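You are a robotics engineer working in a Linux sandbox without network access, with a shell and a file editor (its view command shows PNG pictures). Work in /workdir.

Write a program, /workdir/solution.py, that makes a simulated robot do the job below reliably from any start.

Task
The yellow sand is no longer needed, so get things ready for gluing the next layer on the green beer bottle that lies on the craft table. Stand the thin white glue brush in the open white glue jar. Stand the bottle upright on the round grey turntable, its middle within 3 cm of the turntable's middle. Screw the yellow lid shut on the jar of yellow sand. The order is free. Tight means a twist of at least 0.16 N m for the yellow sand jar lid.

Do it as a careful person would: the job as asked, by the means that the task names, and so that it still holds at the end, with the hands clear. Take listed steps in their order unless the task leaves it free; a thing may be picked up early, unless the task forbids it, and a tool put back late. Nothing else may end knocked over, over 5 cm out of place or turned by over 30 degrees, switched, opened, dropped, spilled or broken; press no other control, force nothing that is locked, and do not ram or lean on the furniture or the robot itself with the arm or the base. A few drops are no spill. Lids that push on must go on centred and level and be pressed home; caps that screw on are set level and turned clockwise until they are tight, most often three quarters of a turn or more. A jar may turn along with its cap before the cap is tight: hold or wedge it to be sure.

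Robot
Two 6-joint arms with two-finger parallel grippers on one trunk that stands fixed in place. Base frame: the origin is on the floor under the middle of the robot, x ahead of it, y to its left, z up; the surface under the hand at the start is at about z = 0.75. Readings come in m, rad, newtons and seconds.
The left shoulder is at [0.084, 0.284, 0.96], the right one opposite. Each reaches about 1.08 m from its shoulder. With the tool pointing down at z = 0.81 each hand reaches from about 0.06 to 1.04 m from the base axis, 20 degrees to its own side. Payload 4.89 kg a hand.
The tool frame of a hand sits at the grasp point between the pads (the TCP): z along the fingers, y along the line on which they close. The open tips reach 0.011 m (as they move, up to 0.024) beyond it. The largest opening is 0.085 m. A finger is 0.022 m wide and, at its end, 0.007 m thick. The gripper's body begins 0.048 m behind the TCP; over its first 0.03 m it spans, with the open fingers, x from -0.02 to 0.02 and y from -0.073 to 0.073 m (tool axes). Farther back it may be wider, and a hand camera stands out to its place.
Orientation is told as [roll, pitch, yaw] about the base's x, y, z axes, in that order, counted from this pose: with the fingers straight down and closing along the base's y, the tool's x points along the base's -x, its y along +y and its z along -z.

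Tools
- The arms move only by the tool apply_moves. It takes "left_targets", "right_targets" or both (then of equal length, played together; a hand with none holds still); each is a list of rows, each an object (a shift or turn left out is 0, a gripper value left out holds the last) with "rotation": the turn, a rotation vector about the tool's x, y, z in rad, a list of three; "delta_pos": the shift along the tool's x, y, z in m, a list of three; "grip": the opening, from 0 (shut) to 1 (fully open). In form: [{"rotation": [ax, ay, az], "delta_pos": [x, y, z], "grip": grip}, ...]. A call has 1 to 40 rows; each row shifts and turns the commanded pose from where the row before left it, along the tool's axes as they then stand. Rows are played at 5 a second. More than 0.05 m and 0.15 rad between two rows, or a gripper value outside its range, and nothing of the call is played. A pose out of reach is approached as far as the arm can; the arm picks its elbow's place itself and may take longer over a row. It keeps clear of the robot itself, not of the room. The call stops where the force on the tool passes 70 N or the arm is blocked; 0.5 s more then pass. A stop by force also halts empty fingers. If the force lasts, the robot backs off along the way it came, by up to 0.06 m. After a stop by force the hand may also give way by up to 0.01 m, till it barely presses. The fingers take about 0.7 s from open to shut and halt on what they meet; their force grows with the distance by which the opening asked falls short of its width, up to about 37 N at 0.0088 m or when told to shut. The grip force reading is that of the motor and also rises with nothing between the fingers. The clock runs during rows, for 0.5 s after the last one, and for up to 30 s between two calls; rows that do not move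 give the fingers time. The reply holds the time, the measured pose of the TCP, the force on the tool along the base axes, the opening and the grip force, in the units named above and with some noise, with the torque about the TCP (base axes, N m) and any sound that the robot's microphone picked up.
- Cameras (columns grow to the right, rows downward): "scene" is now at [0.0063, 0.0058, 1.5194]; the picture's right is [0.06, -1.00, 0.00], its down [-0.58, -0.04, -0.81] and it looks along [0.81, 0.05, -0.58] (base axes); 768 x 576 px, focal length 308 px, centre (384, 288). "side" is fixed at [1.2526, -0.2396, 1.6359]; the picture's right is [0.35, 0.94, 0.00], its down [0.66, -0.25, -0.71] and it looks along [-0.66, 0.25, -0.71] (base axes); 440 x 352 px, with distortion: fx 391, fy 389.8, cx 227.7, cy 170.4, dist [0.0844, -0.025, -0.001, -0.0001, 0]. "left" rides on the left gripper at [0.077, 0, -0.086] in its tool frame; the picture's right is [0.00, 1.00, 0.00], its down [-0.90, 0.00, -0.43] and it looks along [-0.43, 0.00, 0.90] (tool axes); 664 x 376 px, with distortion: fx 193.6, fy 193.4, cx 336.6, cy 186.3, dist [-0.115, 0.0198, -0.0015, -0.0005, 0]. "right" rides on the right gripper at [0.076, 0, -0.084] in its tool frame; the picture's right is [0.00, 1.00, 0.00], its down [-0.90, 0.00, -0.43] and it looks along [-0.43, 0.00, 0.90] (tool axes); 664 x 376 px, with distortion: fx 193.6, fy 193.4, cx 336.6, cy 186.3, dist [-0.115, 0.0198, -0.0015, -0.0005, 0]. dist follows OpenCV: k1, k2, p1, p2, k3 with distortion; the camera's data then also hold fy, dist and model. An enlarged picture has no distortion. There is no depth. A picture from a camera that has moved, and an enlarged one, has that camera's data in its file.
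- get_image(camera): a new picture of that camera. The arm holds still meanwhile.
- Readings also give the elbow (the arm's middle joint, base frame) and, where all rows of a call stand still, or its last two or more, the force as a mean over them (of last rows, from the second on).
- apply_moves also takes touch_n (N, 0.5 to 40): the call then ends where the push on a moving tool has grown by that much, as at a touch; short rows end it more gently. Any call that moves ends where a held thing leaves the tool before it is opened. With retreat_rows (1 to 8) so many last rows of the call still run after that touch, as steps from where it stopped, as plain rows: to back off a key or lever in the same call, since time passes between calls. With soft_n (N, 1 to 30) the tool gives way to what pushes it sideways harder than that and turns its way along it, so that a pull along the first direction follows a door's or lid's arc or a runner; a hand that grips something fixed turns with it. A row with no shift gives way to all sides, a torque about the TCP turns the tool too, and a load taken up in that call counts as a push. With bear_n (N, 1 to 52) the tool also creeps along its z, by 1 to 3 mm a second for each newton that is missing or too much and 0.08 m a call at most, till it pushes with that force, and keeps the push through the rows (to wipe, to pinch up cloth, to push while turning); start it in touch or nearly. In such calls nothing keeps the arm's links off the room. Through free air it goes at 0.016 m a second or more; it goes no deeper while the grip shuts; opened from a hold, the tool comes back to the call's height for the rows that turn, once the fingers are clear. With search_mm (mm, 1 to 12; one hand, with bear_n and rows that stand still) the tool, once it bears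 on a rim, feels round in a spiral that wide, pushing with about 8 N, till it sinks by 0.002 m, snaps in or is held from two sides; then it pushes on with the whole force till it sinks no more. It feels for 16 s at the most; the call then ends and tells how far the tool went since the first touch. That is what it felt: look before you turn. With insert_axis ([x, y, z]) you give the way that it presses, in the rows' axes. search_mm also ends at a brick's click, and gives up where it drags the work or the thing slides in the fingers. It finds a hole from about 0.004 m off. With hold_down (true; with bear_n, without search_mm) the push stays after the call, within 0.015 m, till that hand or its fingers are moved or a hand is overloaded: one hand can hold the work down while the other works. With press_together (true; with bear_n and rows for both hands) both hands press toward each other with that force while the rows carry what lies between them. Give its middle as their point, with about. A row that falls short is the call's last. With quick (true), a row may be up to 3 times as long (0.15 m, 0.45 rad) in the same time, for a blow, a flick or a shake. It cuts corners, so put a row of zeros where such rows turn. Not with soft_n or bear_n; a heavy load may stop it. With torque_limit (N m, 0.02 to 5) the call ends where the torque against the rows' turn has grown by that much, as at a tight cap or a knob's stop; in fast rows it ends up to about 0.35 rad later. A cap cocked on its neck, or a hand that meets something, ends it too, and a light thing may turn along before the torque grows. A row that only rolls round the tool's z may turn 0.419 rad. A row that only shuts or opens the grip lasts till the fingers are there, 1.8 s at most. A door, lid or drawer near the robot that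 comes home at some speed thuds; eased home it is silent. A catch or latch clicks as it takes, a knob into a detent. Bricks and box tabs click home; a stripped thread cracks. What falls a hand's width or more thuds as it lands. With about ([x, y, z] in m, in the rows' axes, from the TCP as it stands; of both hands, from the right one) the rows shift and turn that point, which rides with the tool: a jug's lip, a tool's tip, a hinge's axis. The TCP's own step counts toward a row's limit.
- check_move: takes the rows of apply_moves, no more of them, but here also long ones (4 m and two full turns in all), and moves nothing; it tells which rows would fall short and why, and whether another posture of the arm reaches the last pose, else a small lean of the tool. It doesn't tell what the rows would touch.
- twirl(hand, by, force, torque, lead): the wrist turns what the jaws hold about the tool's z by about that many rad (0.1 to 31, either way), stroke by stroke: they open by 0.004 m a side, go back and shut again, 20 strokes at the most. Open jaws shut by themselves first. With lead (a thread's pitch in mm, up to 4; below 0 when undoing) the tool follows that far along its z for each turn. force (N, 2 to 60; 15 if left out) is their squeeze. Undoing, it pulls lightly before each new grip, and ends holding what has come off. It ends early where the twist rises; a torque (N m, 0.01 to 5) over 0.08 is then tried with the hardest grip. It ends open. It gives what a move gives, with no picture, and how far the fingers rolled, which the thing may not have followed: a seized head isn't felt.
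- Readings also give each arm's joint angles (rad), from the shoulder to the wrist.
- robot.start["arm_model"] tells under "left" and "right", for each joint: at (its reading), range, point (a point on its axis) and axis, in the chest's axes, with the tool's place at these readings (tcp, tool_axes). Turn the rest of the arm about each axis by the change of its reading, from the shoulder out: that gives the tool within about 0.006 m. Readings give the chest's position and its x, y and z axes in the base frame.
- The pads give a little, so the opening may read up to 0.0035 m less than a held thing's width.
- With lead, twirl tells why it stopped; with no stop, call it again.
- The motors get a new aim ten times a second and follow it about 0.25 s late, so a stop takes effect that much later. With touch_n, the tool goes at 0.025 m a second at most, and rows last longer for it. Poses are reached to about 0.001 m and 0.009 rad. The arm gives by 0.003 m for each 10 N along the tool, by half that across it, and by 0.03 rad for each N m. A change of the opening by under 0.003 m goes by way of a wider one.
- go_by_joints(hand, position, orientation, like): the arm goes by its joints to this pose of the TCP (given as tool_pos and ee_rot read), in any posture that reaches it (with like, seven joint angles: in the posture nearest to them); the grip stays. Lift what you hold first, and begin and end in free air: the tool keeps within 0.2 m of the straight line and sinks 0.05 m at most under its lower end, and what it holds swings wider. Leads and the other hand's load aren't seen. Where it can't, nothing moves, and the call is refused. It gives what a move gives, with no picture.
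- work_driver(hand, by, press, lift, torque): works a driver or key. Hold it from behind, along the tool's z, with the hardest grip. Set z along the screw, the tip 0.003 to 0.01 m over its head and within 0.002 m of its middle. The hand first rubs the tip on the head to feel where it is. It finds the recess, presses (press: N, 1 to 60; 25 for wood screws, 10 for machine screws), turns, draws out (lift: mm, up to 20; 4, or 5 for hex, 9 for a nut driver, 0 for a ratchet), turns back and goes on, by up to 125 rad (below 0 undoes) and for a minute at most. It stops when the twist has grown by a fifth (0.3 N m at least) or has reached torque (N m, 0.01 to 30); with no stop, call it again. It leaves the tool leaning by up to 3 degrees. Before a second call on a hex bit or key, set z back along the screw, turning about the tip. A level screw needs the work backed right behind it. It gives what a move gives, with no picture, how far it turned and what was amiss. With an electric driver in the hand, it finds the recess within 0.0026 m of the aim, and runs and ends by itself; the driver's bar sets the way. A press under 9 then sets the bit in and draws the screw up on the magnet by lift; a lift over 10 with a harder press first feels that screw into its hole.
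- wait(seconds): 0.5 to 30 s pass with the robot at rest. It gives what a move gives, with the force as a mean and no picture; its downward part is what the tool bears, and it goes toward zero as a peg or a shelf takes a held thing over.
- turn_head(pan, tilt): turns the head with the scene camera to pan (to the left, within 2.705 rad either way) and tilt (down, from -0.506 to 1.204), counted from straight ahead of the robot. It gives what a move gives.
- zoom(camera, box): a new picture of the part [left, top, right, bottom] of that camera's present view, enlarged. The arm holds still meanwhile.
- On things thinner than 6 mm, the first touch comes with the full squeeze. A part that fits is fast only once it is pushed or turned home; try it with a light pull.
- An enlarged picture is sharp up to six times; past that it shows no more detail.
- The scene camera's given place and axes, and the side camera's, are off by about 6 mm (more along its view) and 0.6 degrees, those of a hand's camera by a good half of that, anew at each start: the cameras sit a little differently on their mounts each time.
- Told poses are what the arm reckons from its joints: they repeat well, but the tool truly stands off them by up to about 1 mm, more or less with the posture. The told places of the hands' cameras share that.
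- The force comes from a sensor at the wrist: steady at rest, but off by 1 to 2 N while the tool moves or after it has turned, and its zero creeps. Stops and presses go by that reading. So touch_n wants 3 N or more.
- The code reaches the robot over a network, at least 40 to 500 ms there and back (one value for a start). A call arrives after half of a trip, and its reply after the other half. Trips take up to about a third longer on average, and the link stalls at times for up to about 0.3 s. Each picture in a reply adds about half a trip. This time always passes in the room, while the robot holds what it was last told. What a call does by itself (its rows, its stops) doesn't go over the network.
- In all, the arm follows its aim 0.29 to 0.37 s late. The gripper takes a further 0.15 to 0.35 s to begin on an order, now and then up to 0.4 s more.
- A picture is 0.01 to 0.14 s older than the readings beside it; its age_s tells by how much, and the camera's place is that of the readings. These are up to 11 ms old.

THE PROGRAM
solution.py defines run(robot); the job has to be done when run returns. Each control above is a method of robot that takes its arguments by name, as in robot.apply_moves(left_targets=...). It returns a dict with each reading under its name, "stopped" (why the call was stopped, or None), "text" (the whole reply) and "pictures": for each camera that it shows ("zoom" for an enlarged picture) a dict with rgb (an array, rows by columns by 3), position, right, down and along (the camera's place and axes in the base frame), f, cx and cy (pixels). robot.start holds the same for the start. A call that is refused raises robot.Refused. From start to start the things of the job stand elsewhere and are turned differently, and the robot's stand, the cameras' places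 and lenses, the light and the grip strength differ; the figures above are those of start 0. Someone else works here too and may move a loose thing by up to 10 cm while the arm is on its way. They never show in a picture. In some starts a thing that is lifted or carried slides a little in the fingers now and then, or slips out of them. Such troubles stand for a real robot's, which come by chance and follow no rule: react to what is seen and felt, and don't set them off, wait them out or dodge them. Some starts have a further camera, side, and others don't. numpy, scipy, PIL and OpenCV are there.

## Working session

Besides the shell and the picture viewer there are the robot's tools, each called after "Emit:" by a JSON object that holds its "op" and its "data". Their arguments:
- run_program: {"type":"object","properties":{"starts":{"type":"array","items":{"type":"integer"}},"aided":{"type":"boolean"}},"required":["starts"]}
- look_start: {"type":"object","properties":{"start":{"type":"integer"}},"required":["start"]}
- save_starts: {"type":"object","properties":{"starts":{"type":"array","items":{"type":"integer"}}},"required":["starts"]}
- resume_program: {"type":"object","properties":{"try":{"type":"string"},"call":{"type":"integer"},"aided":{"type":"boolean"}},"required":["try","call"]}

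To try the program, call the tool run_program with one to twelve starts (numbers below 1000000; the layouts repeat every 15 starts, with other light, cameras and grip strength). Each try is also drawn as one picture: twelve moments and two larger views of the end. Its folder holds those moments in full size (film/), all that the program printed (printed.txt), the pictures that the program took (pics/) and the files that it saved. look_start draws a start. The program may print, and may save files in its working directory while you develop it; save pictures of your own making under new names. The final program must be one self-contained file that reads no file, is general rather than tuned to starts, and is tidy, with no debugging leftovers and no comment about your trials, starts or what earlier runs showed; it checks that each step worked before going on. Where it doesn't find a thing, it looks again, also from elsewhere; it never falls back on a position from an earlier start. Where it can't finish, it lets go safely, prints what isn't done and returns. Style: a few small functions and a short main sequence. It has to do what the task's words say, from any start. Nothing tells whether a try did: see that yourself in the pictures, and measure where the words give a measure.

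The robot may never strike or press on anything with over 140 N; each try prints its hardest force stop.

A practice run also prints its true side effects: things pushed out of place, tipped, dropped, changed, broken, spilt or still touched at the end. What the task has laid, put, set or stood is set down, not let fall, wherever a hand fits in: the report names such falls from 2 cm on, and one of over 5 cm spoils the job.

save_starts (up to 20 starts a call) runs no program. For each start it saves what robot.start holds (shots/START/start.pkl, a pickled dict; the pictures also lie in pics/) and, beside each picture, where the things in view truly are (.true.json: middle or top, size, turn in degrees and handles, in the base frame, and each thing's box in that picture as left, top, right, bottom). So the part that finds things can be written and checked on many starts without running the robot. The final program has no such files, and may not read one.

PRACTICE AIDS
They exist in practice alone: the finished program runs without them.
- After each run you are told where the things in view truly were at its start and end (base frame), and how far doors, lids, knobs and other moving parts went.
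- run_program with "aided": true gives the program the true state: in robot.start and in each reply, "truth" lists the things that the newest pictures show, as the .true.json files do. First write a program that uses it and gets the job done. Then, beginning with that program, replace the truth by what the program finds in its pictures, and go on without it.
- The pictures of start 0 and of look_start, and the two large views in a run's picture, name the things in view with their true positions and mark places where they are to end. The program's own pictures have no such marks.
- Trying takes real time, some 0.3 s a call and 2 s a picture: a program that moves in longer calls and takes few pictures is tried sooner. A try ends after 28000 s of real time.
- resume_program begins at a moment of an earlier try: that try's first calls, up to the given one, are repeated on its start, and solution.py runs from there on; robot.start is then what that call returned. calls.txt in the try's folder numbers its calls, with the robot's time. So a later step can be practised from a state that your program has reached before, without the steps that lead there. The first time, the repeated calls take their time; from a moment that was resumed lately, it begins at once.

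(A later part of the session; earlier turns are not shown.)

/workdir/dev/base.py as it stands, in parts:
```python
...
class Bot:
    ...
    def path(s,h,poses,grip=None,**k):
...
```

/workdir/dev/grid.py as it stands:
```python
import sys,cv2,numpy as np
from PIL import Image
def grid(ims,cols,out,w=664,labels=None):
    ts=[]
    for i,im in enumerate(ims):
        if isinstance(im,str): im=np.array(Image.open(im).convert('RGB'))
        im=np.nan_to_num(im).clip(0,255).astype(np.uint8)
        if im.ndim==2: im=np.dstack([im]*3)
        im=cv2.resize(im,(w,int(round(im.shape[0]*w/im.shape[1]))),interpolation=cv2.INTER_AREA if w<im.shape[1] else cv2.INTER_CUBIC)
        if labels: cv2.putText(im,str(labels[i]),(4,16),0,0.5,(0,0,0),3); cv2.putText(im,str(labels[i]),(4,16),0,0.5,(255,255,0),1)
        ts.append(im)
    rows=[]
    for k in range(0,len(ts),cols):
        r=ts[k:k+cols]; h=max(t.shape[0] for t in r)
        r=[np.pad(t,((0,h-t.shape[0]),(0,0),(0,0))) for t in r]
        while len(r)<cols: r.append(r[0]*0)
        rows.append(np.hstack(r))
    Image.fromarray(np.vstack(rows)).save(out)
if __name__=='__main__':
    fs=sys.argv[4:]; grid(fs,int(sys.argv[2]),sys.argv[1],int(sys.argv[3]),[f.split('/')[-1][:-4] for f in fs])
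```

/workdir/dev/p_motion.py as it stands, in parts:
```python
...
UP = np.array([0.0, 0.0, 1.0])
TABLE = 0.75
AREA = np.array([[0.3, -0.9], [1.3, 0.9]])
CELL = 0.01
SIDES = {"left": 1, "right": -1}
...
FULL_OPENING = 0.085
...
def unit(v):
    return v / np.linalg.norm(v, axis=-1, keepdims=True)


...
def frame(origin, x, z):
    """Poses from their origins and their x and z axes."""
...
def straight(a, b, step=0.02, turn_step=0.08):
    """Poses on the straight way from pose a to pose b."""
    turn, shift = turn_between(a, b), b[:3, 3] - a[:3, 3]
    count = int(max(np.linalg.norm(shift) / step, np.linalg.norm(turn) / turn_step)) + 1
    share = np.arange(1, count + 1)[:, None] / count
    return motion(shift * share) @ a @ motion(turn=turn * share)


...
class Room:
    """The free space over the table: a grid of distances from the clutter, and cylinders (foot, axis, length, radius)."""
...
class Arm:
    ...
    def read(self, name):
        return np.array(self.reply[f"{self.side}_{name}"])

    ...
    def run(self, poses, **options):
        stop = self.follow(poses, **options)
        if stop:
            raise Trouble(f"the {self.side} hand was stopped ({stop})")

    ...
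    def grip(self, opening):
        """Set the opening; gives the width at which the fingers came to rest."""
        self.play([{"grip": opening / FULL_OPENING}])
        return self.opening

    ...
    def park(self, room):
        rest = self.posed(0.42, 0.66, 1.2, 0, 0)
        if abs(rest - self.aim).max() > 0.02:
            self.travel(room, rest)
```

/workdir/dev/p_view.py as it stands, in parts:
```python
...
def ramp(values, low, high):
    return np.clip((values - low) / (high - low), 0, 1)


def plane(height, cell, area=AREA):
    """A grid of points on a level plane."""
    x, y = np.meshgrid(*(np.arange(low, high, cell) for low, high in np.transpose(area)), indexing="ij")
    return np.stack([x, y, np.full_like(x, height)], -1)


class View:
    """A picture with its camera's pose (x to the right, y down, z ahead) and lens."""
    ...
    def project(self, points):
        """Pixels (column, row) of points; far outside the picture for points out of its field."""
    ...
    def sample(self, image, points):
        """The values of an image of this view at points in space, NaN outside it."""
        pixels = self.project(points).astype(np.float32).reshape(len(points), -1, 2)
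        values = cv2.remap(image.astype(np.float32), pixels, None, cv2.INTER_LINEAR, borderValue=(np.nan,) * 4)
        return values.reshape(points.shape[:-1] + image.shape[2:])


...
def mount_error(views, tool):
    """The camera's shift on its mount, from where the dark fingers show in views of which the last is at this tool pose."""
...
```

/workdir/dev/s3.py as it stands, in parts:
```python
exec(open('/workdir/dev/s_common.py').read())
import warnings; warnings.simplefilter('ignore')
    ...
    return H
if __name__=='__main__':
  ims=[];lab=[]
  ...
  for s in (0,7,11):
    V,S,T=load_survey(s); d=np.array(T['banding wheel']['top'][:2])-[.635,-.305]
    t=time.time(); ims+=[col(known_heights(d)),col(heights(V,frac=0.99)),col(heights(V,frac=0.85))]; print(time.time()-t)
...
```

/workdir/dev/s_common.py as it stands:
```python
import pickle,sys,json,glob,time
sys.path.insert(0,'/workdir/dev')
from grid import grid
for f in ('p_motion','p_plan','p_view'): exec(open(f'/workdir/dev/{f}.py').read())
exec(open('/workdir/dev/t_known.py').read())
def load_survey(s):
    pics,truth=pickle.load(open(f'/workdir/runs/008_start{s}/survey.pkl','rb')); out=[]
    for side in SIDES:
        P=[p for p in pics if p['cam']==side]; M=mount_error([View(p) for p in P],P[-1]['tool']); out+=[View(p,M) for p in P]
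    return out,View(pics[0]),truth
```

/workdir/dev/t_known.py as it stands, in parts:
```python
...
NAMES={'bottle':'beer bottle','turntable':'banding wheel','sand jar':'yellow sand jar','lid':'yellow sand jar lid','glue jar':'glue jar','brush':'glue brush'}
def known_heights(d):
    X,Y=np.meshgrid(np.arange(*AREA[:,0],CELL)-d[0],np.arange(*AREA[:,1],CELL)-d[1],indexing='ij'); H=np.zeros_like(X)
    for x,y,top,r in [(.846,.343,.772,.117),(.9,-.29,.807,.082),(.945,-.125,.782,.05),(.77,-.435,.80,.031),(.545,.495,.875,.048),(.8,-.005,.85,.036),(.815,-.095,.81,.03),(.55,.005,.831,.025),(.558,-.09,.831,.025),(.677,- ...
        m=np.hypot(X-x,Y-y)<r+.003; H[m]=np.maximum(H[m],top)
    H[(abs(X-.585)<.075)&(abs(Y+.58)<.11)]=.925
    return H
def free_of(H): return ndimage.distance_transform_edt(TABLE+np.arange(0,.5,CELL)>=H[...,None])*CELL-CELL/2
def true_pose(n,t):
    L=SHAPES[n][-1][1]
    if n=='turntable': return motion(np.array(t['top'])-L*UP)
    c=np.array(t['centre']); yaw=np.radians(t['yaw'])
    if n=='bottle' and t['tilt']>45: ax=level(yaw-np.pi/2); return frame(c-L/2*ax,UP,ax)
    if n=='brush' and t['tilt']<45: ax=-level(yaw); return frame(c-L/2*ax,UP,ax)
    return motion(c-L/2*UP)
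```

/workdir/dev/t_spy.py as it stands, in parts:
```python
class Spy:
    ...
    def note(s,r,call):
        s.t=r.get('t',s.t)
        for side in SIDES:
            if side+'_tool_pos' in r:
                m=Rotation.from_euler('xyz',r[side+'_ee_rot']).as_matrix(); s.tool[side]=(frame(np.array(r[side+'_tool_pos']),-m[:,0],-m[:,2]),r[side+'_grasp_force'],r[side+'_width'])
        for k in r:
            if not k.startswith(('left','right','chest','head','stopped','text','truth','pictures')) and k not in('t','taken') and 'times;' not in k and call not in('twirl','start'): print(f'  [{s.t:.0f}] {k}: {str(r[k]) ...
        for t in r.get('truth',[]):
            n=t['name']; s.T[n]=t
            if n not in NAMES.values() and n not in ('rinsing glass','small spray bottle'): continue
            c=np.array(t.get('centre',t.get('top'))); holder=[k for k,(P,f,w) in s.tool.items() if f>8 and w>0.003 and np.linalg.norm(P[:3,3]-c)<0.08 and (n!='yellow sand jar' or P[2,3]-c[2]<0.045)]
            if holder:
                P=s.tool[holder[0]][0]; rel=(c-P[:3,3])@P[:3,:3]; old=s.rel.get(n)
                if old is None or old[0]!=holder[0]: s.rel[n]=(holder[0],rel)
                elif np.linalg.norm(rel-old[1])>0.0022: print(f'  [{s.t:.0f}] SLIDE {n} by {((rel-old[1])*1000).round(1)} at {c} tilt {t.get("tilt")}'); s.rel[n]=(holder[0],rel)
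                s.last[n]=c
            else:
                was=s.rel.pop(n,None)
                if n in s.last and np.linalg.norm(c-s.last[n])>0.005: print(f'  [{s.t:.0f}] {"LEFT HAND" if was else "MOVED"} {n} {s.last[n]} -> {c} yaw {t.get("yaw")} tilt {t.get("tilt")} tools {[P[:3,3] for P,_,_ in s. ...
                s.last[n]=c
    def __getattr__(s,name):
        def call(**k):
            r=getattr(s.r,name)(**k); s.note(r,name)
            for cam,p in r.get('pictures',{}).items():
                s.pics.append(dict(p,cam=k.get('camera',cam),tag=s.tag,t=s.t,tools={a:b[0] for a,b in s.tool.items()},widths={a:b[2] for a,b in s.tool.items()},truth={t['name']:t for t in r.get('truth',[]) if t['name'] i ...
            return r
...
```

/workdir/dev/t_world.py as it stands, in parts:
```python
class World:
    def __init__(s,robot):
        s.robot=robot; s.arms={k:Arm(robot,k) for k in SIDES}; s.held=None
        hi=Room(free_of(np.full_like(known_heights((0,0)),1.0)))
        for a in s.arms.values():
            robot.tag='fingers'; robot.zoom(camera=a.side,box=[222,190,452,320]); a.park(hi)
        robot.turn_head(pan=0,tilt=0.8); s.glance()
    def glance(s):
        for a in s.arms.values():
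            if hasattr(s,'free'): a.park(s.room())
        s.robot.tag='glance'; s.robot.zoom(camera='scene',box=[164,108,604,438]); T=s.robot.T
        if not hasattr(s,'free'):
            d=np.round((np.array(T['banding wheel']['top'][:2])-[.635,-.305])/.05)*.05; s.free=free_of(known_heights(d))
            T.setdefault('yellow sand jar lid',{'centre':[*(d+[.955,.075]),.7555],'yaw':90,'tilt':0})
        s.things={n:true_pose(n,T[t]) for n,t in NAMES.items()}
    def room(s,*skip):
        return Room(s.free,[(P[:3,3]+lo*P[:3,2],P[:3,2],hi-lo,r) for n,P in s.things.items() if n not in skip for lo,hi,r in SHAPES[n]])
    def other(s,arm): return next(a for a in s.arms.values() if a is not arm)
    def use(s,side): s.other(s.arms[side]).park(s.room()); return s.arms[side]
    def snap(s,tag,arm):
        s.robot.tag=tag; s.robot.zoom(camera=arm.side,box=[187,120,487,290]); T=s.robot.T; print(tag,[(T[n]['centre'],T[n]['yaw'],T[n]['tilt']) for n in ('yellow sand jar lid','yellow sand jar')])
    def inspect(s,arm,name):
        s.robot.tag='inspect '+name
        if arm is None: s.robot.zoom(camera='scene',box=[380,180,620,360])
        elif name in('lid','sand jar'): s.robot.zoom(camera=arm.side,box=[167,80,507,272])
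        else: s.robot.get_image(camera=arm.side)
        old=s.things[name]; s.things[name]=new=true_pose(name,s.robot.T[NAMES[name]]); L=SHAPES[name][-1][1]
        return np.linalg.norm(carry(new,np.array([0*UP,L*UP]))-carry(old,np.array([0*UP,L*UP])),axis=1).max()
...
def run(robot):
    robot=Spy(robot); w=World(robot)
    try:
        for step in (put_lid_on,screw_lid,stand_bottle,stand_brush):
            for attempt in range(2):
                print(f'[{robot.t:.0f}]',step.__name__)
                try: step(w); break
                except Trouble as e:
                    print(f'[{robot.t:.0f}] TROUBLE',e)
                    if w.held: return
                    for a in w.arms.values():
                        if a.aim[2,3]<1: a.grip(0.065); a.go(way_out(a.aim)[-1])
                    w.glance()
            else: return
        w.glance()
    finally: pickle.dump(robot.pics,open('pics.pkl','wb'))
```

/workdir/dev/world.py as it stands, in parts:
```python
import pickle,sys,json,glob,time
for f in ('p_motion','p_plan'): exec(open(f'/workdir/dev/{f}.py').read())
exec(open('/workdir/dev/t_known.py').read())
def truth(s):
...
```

View /workdir/out/a.png

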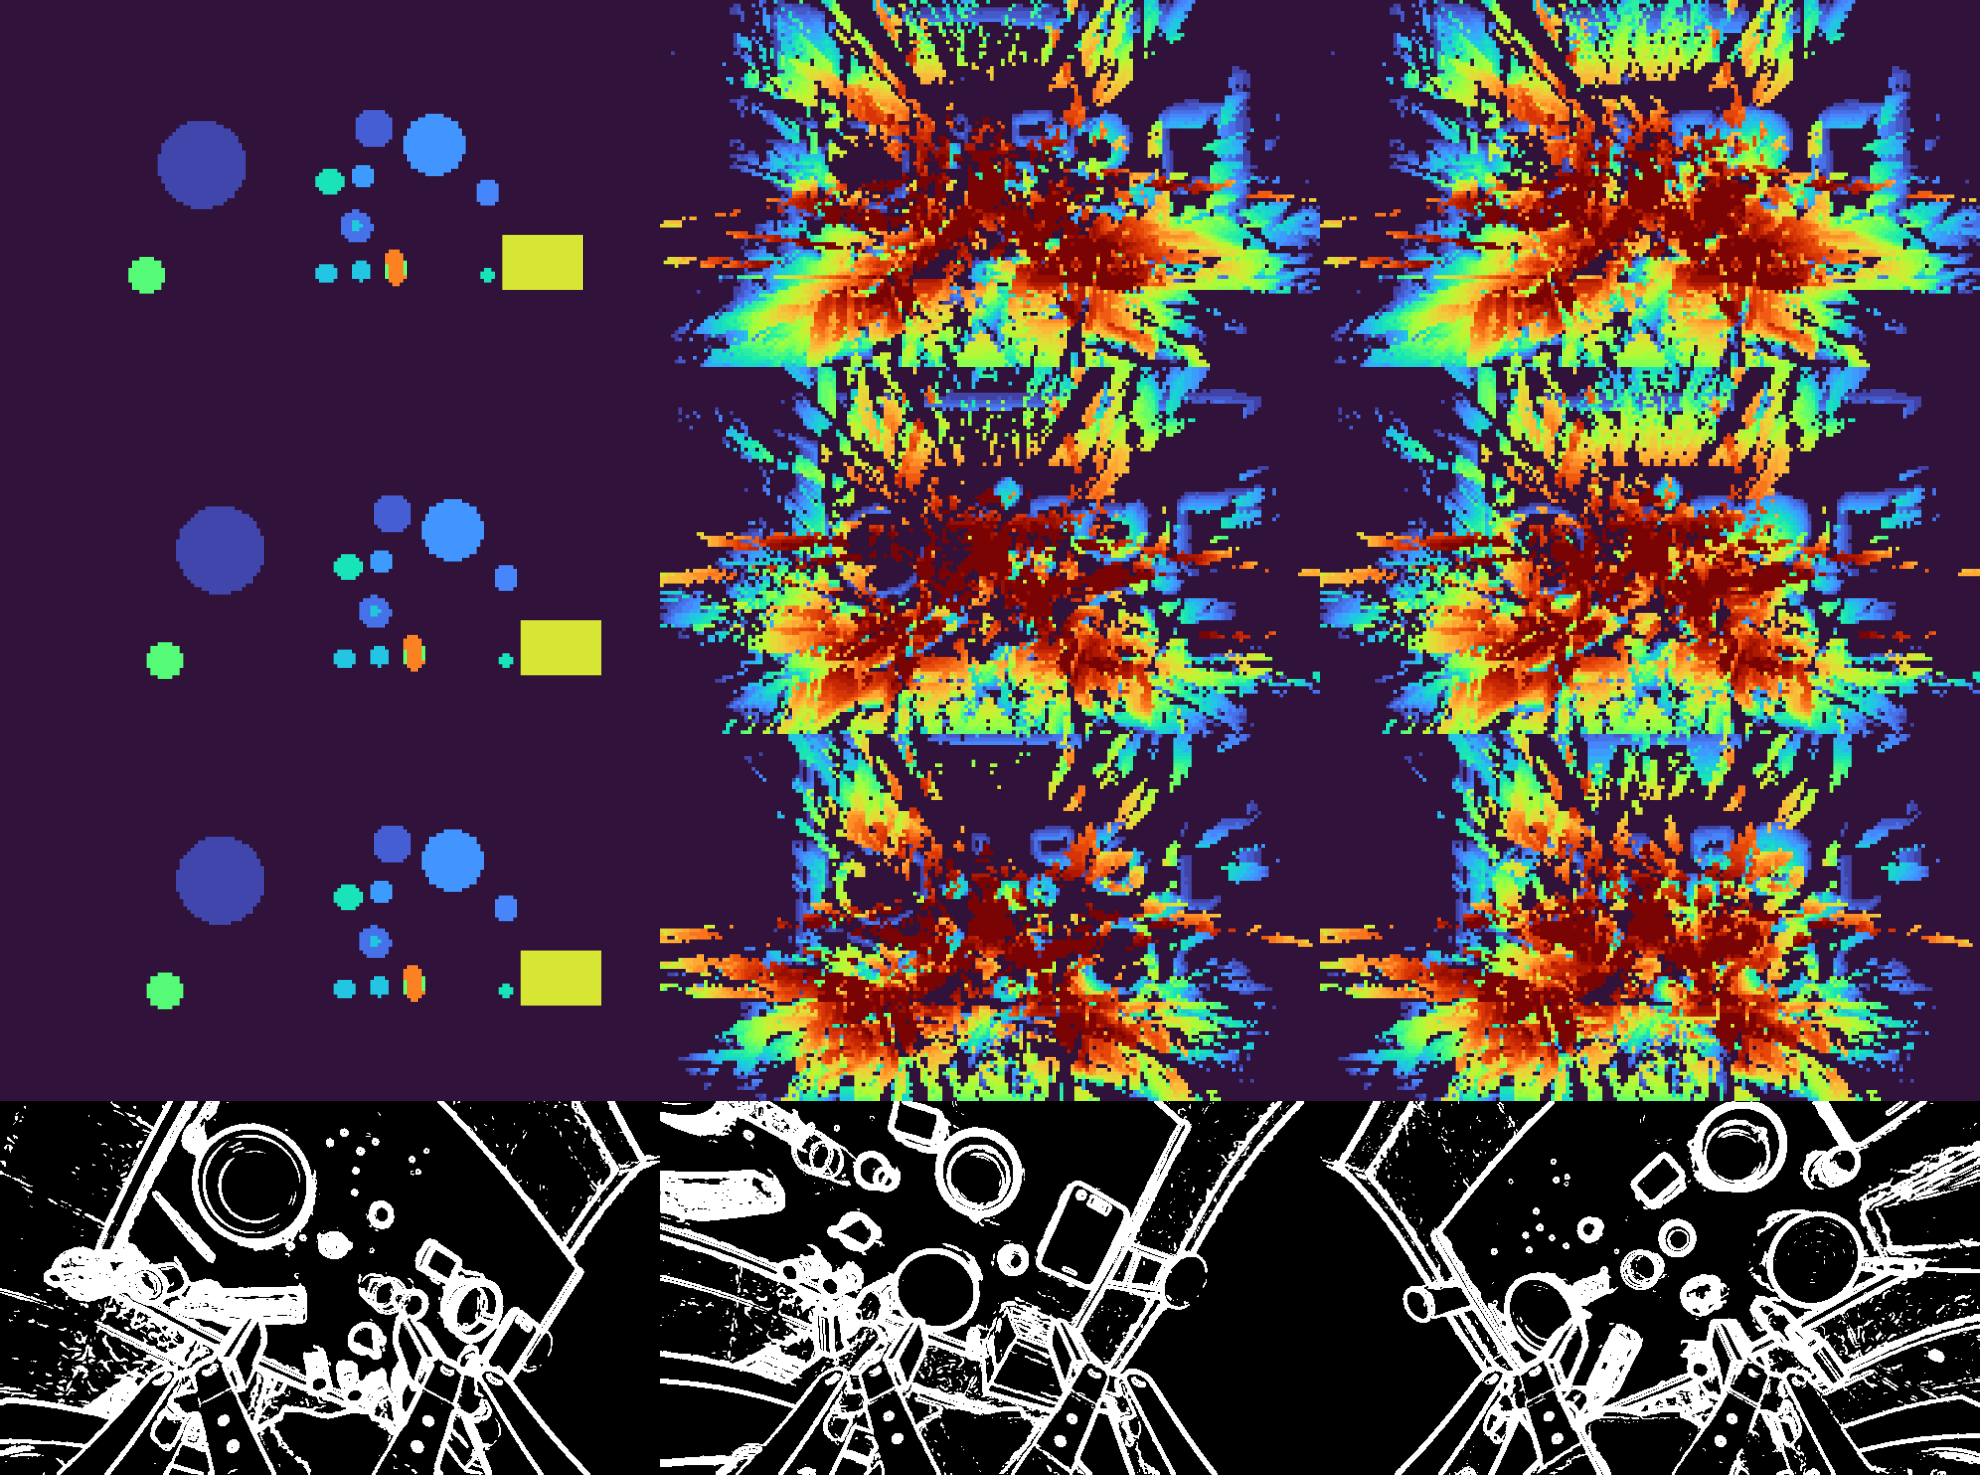

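```bash
cd /workdir; cat > dev/s4.py <<'E'
exec(open('/workdir/dev/s_common.py').read())
import warnings; warnings.simplefilter('ignore')
C=0.004
def warp(v,img,z,cell=C):
    G=plane(z,cell*8,AREA+[[0,0],[cell*8,cell*8]])
    px=v.project(G).astype(np.float32)
    n=plane(0,cell).shape[:2] if cell not in NN else NN[cell]; NN[cell]=n
    full=cv2.warpAffine(px,np.array([[1/8,0,0],[0,1/8,0]]),n[::-1],flags=cv2.INTER_LINEAR|cv2.WARP_INVERSE_MAP,borderMode=cv2.BORDER_REPLICATE)
    return cv2.remap(img,full,None,cv2.INTER_LINEAR,borderValue=(np.nan,)*4)
NN={}
def semb(V,zs):
    L=[]
    for v in V:
        l=np.log(v.rgb+30); 
        if v.rgb.shape[0]<400:
            yy,xx=np.mgrid[:376,:664]; l[yy>205+np.maximum(abs(xx-336)-110,0)*0.9]=np.nan
        L.append(l)
    out=[];cnt=[]
    for z in zs:
        S=0;N=0;Q=0
        for v,l in zip(V,L):
            w=warp(v,l,z); b=w-cv2.GaussianBlur(w,(7,7),1.6)
            e=cv2.GaussianBlur((b*b).sum(-1),(7,7),1.5)
            ok=np.isfinite(e); u=np.nan_to_num(b/np.sqrt(e+0.03**2)[...,None])
            S=S+u; Q=Q+(u*u).sum(-1); N=N+ok
        c=cv2.GaussianBlur((S*S).sum(-1)-Q,(7,7),1.5)/np.maximum(N*(N-1),12)
        out.append(c);cnt.append(N)
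    return np.array(out),np.array(cnt)
col=lambda H,k=1: cv2.applyColorMap((ramp(H,0.75,1.05)*255).astype(np.uint8),cv2.COLORMAP_TURBO)[::-1,::-1,::-1].repeat(k,0).repeat(k,1)
if __name__=='__main__':
  ims=[]; zs=np.arange(0.75,1.06,0.006)
  for s in (0,7,11):
    V,S,T=load_survey(s); d=np.array(T['banding wheel']['top'][:2])-[.635,-.305]
    t=time.time(); c,n=semb(V,zs); print(time.time()-t)
    ims+=[col(known_heights(d),4),col(np.where(c.max(0)>0.3,zs[c.argmax(0)],0)),c.max(0)[::-1,::-1]*300]
  grid(ims,3,'out/a.png',660)
E
python dev/s4.py
```

```text
8.258529424667358
8.511053562164307
8.761468172073364
```

View /workdir/out/a.png

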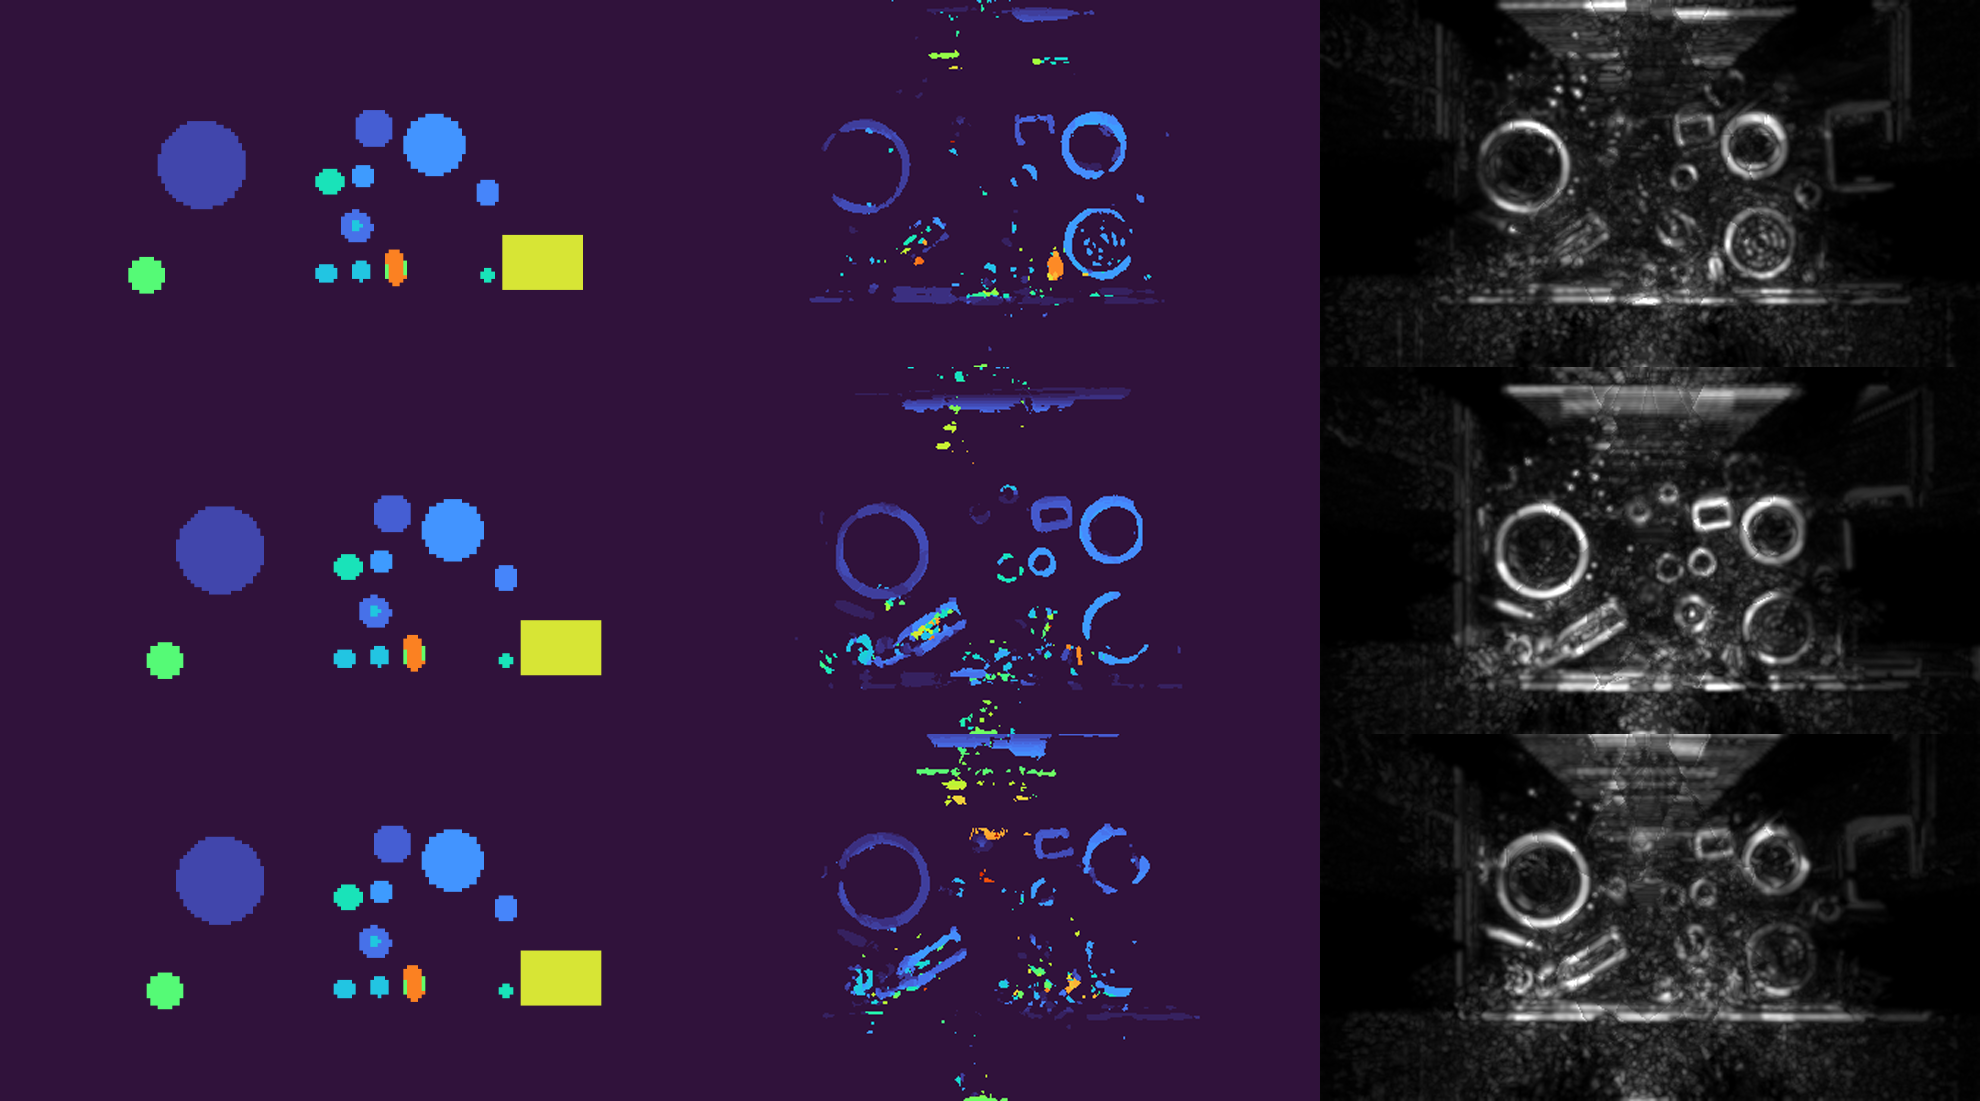

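```bash
cd /workdir; python - <<'E'
import re
s=open('dev/t_spy.py').read()
s=s.replace("for t in r.get('truth',[]):\n            n=t['name']; s.T[n]=t","for t in r.get('truth',[]):\n            n=t['name']\n            if n=='banding wheel' and 'top' not in t: continue\n            s.T[n]=t")
s=s.replace("truth={t['name']:t for t in r.get('truth',[]) if t['name'] in NAMES.values()}","truth={n:t for n,t in s.T.items() if n in NAMES.values()}")
open('dev/t_spy.py','w').write(s)
s=open('dev/t_world.py').read()
s=s.replace("""            robot.tag='fingers'; robot.zoom(camera=a.side,box=[222,190,452,320]); a.park(hi)
        robot.turn_head(pan=0,tilt=0.8); s.glance()
""","""            a.park(hi)
        robot.turn_head(pan=0,tilt=0.8); s.survey('survey'); s.glance()
    def survey(s,tag):
        hi=Room(free_of(np.full_like(known_heights((0,0)),1.1))); s.robot.tag=tag
        for a in s.arms.values():
            a.grip(FULL_OPENING)
            for t in np.arange(10)*np.pi/5+0.3:
                pose=frame(np.array([0.69-0.12*np.sin(t),SIDES[a.side]*(0.3+0.22*np.cos(t)),1.16]),np.array([-1.,0,0]),-UP)
                a.run(straight(a.aim,pose,0.04,0.12)); s.robot.get_image(camera=a.side)
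            a.park(hi)
        s.head=View(s.robot.get_image(camera='scene')['pictures']['scene'])
        for n in ('turntable','glue jar'): s.peer(n)
    def peer(s,n):
        u,v=s.head.project(true_pose(n,s.robot.T[NAMES[n]])[:3,3]+0.06*UP).round().astype(int).tolist(); s.robot.zoom(camera='scene',box=[u-80,v-60,u+80,v+60])
""")
s=s.replace("if arm is None: s.robot.zoom(camera='scene',box=[380,180,620,360])","if name in('turntable','glue jar'): s.peer(name)\n        if arm is None: pass")
s=s.replace("(put_lid_on,screw_lid,stand_bottle,stand_brush)","(stand_brush,stand_bottle)").replace("        w.glance()\n    finally","        w.glance(); w.survey('final')\n    finally")
open('dev/t_world.py','w').write(s)
E
cat dev/p_motion.py dev/p_plan.py dev/p_view.py dev/p_steps.py dev/t_known.py dev/t_spy.py dev/t_world.py > solution.py; python -c "exec(open('solution.py').read())"
```

```text
(no output)
```

Emit:
{"op": "run_program", "data": {"starts": [24], "aided": true}}

```text
start 24: the program ran to its end; ended at 209 s after 137 calls; force stops 0; side effects: none; picture: runs/017_start24/film.png
truly, at the start (base frame, m): glue brush middle [0.729, 0.412, 0.754], turned 167.0 degrees; glue jar middle [0.578, 0.303, 0.797], turned 90.0 degrees; beer bottle middle [0.614, 0.14, 0.787], turned -148.0 degrees; banding wheel top [0.635, -0.405, 0.812], turned 90.0 degrees; yellow sand jar middle [0.677, -0.06, 0.789], turned -87.0 degrees; small spray bottle trigger middle [0.59, -0.28, 0.93], turned to -0.0 degrees (shut 0.0, open 20.0); pink paint tube cap middle [0.565, 0.372, 0.845], turned 37.0 degrees; paint bottle cap middle [0.55, 0.387, 0.85], turned 60.0 degrees; paint bottle cap middle [0.539, 0.406, 0.862], turned 110.0 degrees;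 blue sand jar lid middle [0.55, -0.095, 0.826], turned 78.0 degrees; white paint tube cap middle [0.575, 0.408, 0.846], turned 108.0 degrees; red sand jar lid middle [0.558, -0.19, 0.826], turned 87.0 degrees; purple paint tube cap middle [0.515, 0.386, 0.845], turned -67.0 degrees; pink paint tube middle [0.562, 0.376, 0.8], turned 37.0 degrees; small spray bottle middle [0.56, -0.285, 0.862], turned -170.0 degrees; white paint tube middle [0.57, 0.407, 0.801], turned 108.0 degrees
truly, at the end (base frame, m): glue brush middle [0.568, 0.314, 0.837], turned -36.0 degrees; glue jar middle [0.578, 0.303, 0.797], turned 90.0 degrees; beer bottle middle [0.646, -0.404, 0.951], turned 136.0 degrees; banding wheel top [0.635, -0.405, 0.812], turned 89.0 degrees; yellow sand jar middle [0.677, -0.06, 0.789], turned -87.0 degrees; spares drawer middle [0.591, -0.629, 0.867], slid to 0.0 (shut 0.0, open 0.095); mini drawer chest middle [0.585, -0.68, 0.835], turned 90.0 degrees; paint bottle cap middle [0.539, 0.406, 0.862], turned 110.0 degrees; glue stick middle [0.545, -0.535, 0.798], turned 90.0 degrees; sticks drawer middle [0.591, -0.629, 0.785], slid to 0.0 (shut 0.0, open 0.095)
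truly, parts that move: small spray bottle trigger turns from 0 (shut) to 20 (open) degrees: -0 at the start, -0 to -0 on the way, -0 at the end; banding wheel plate turns from 0 (shut) to 360 (open) degrees: -0 at the start, -0.9 to -0 on the way, -0.9 at the end; spares drawer slides from 0 (shut) to 95 (open) mm: 0 at the start, 0 to 0 on the way, 0 at the end; sticks drawer slides from 0 (shut) to 95 (open) mm: 0 at the start, 0 to 0 on the way, 0 at the end; dial turns from 0 (shut) to 355 (open) degrees: 0 at the start, 0 to 0 on the way, 0 at the end; tubes drawer slides from 0 (shut) to 95 (open) mm: 0 at the start, 0 to 0 on the way, 0 at the end
[61] stand_brush
  [89] SLIDE glue brush by [-1.3 -1.2  1.9] at [0.607 0.329 1.004] tilt 77
  [102] LEFT HAND glue brush [0.582 0.305 0.845] -> [0.576 0.311 0.845] yaw -44.0 tilt 91 tools [array([0.561, 0.288, 0.886]), array([ 0.42 , -0.659,  1.2  ])]
  [104] MOVED glue brush [0.576 0.311 0.845] -> [0.568 0.314 0.837] yaw -36.0 tilt 103 tools [array([0.509, 0.241, 0.924]), array([ 0.42 , -0.659,  1.2  ])]
[104] stand_bottle
  [146] SLIDE beer bottle by [ 4.4 -0.3  0.6] at [ 0.634 -0.405  0.998] tilt 3
  [153] LEFT HAND beer bottle [ 0.635 -0.406  0.952] -> [ 0.646 -0.404  0.951] yaw 136.0 tilt 0 tools [array([0.419, 0.66 , 1.2  ]), array([ 0.635, -0.406,  0.958])]
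```

```bash
cd /workdir; cat > dev/s_common.py <<'E'
import pickle,sys,json,glob,time,warnings
warnings.simplefilter('ignore')
sys.path.insert(0,'/workdir/dev')
from grid import grid
for f in ('p_motion','p_plan','p_view'): exec(open(f'/workdir/dev/{f}.py').read())
exec(open('/workdir/dev/t_known.py').read())
def load_run(run):
    pics=pickle.load(open(glob.glob(f'/workdir/runs/{run}/pics.pkl')[0],'rb')); M={'scene':np.eye(4)}
    for side in SIDES:
        P=[p for p in pics if p['cam']==side and p['tag']=='survey']; M[side]=mount_error([View(p) for p in P],P[-1]['tools'][side])
    for p in pics: p['view']=View(p,M[p['cam']])
    return pics
def views(pics,tag,cams=('left','right')): return [p['view'] for p in pics if p['tag']==tag and p['cam'] in cams]
def offset(pics):
    return np.round((np.array([p for p in pics if p['tag']=='survey'][-1]['truth']['banding wheel']['top'][:2])-[.635,-.305])/.05)*.05
col=lambda H,k=4: cv2.applyColorMap((ramp(H,0.75,1.05)*255).astype(np.uint8),cv2.COLORMAP_TURBO)[::-1,::-1,::-1].repeat(k,0).repeat(k,1)
E
cat > dev/s5.py <<'E'
exec(open('/workdir/dev/s_common.py').read())
def stereo(a,b,cell=0.002,dbg=None):
    eye,step=a.pose[:3,3],b.pose[:3,3]-a.pose[:3,3]
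    along=unit(step*[1,1,0]); u=np.arange(-0.64,0.64,cell)
    G=eye*[1,1,0]+[0.05,0,TABLE-0.01]+u[None,:,None]*along+u[:,None,None]*np.cross(UP,along)
    ims=[]
    for v in (a,b):
        l=np.log(v.rgb+40); yy,xx=np.mgrid[:376,:664]; l[yy>205+np.maximum(abs(xx-336)-110,0)*0.9]=np.nan
        ims.append(v.sample(l,G))
    ok=np.isfinite(ims[0][...,0])
    L,R=[np.nan_to_num(100+120*(i-np.nanmedian(i[220:420,220:420]))*1.0+60).clip(0,255).astype(np.uint8) for i in ims]
    sg=cv2.StereoSGBM_create(0,96,5,P1=200,P2=1200,disp12MaxDiff=1,preFilterCap=31,uniquenessRatio=15,speckleWindowSize=30,speckleRange=1)
    d=sg.compute(np.pad(L,((0,0),(96,0),(0,0))),np.pad(R,((0,0),(96,0),(0,0))))[:,96:]/16*cell
    tex=abs(cv2.Sobel(cv2.GaussianBlur(ims[0],(0,0),1),-1,1,0,scale=1/8)).max(-1)
    keep=ok&(d>0)&(tex>0.015)
    share=d/(d+np.linalg.norm(step)); P=G+(eye-G)*share[...,None]
    if dbg is not None: dbg+=[L,R,col(np.where(keep,P[...,2],0),1)[::-1,::-1]]
    return P[keep]
def votes(V,dbg=None):
    N=0; edges=[np.arange(lo-CELL/2,hi,CELL) for lo,hi in AREA.T]+[TABLE+np.arange(-.5,40)*CELL]
    for k in (0,10):
        for i in range(10):
            P=stereo(V[k+i],V[k+(i+1)%10],dbg=dbg if (k+i) in(2,11) else None)
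            N=N+ndimage.maximum_filter(np.histogramdd(P,edges)[0]>=3,(1,1,3)).astype(int)
    return N
top=lambda occ: (occ*(TABLE+np.arange(occ.shape[2])*CELL)).max(-1)
if __name__=='__main__':
    pics=load_run('017_start24'); V=views(pics,'survey'); dbg=[]
    t=time.time(); N=votes(V,dbg); print(time.time()-t)
    grid(dbg+[col(known_heights(offset(pics))),col(top(N>=2)),col(top(N>=3))],3,'out/a.png',640)
E
python dev/s5.py
```

```text
14.659578084945679
```

View /workdir/out/a.png

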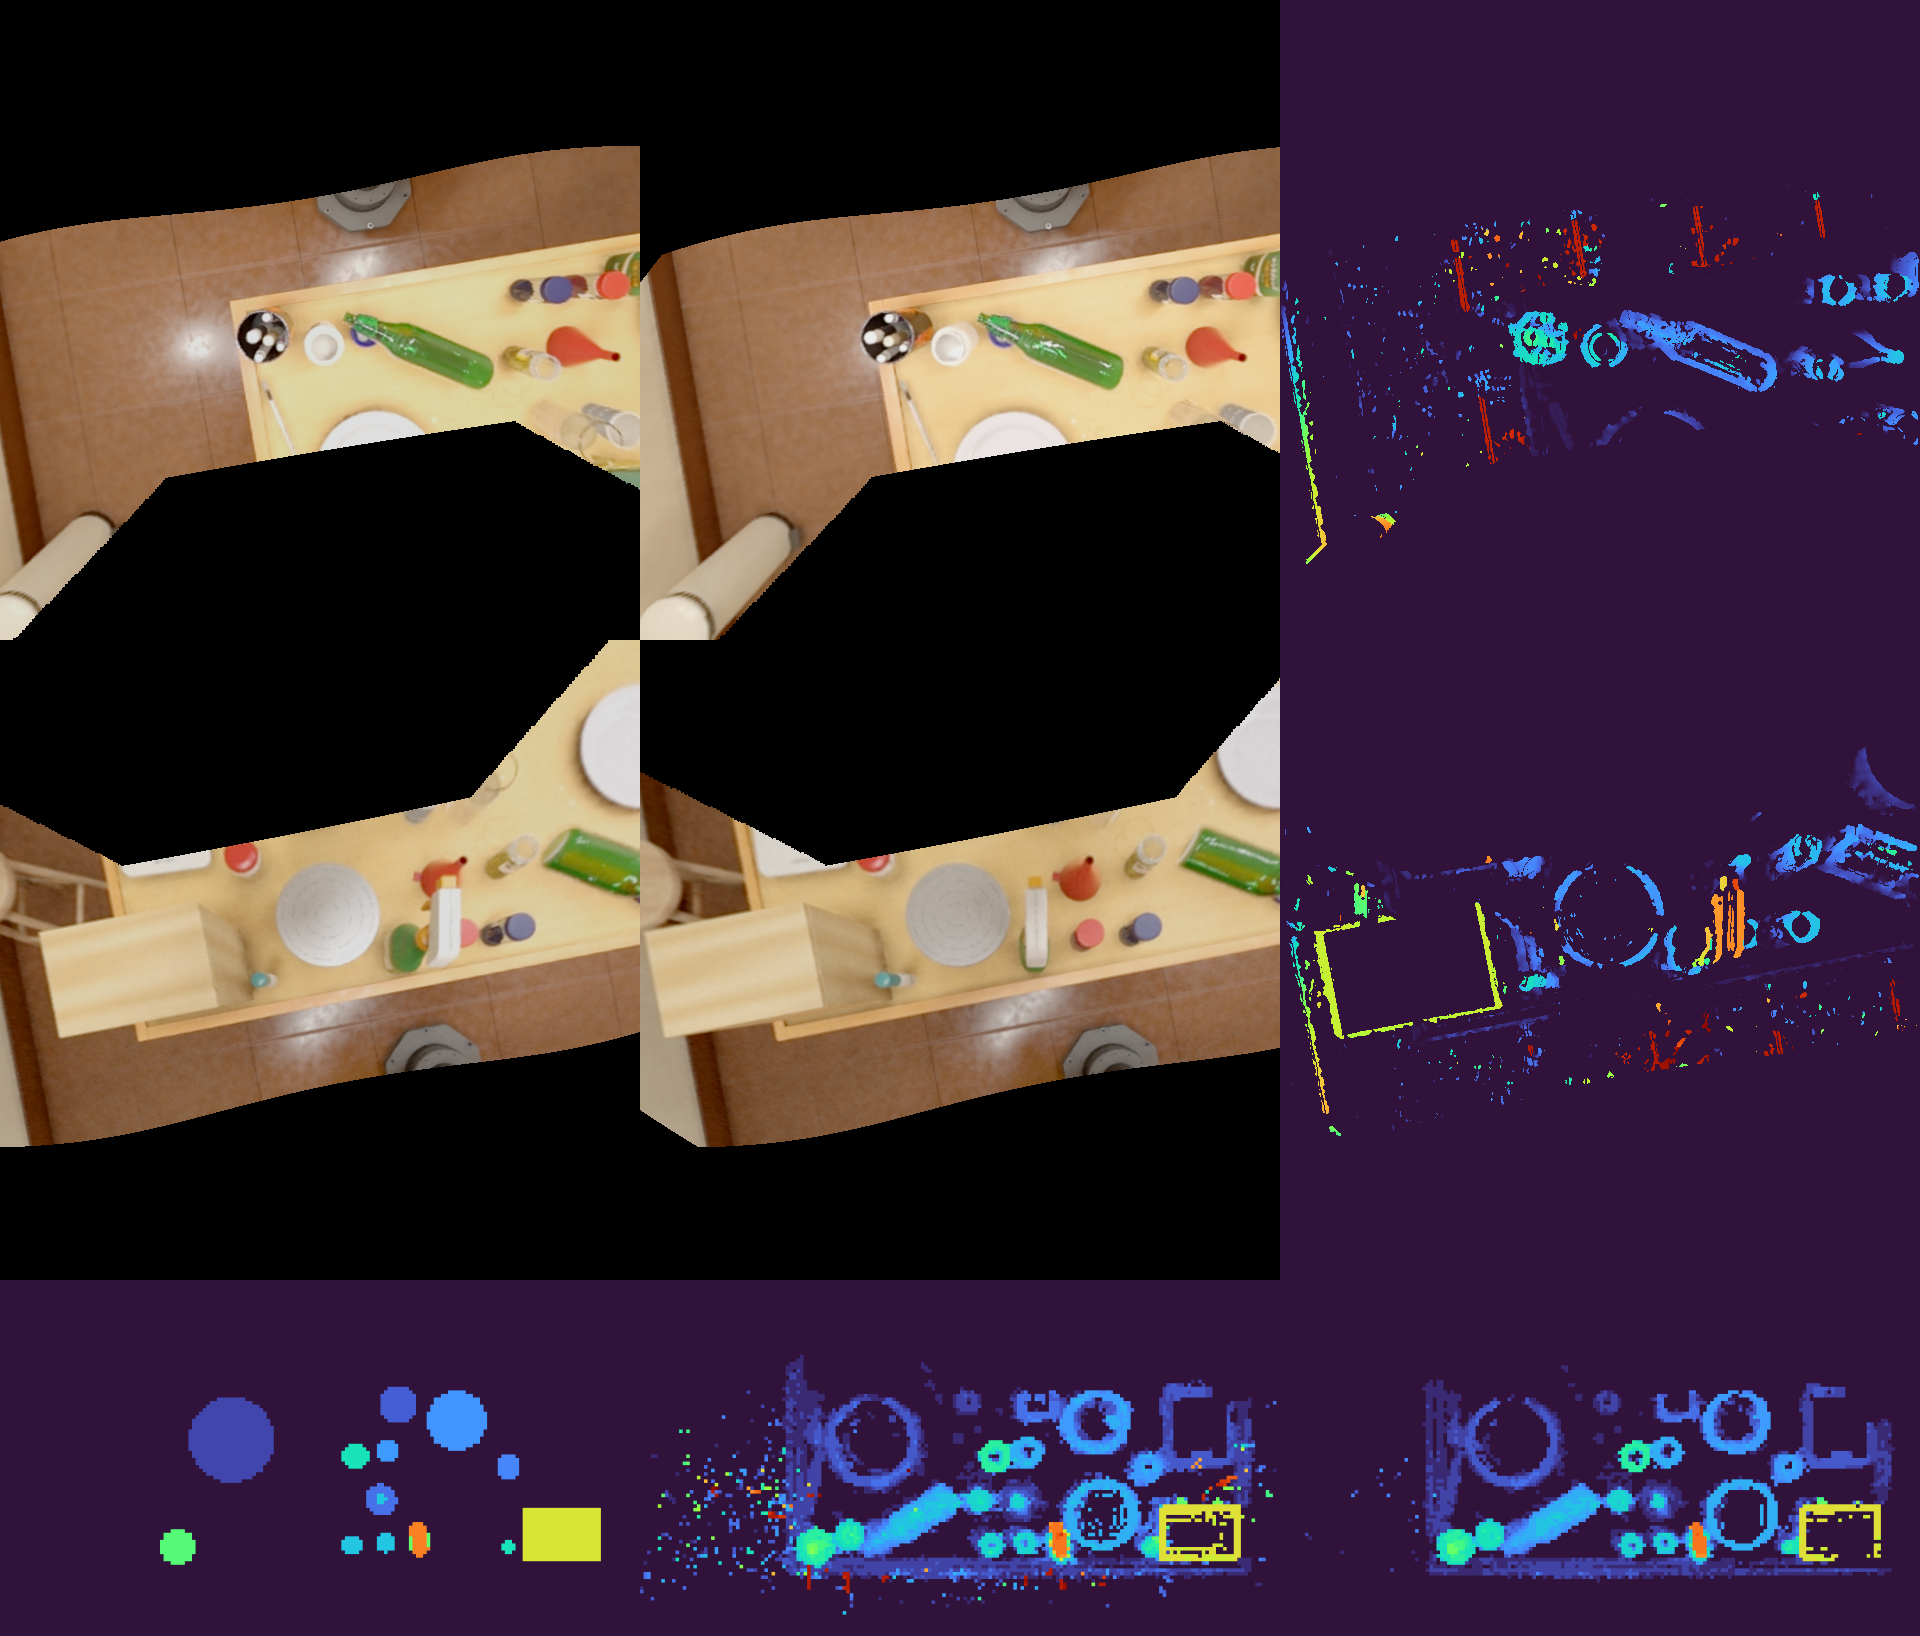

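```bash
cd /workdir; cat > dev/v3.py <<'E'
exec(open('/workdir/dev/s_common.py').read())
pics=load_run(sys.argv[1]); ims=[];lab=[]
for i,p in enumerate(pics):
    if p['tag'] in('survey','final') and p['cam']!='scene' or p['tag']=='glance' or p['f']<330 and p['cam']=='scene': continue
    ims.append(p['rgb']); lab.append(f"{i} {p['tag']} {p['cam']}")
grid(ims,4,'out/a.png',480,lab)
E
python dev/v3.py 017_start24
```

```text
(no output)
```

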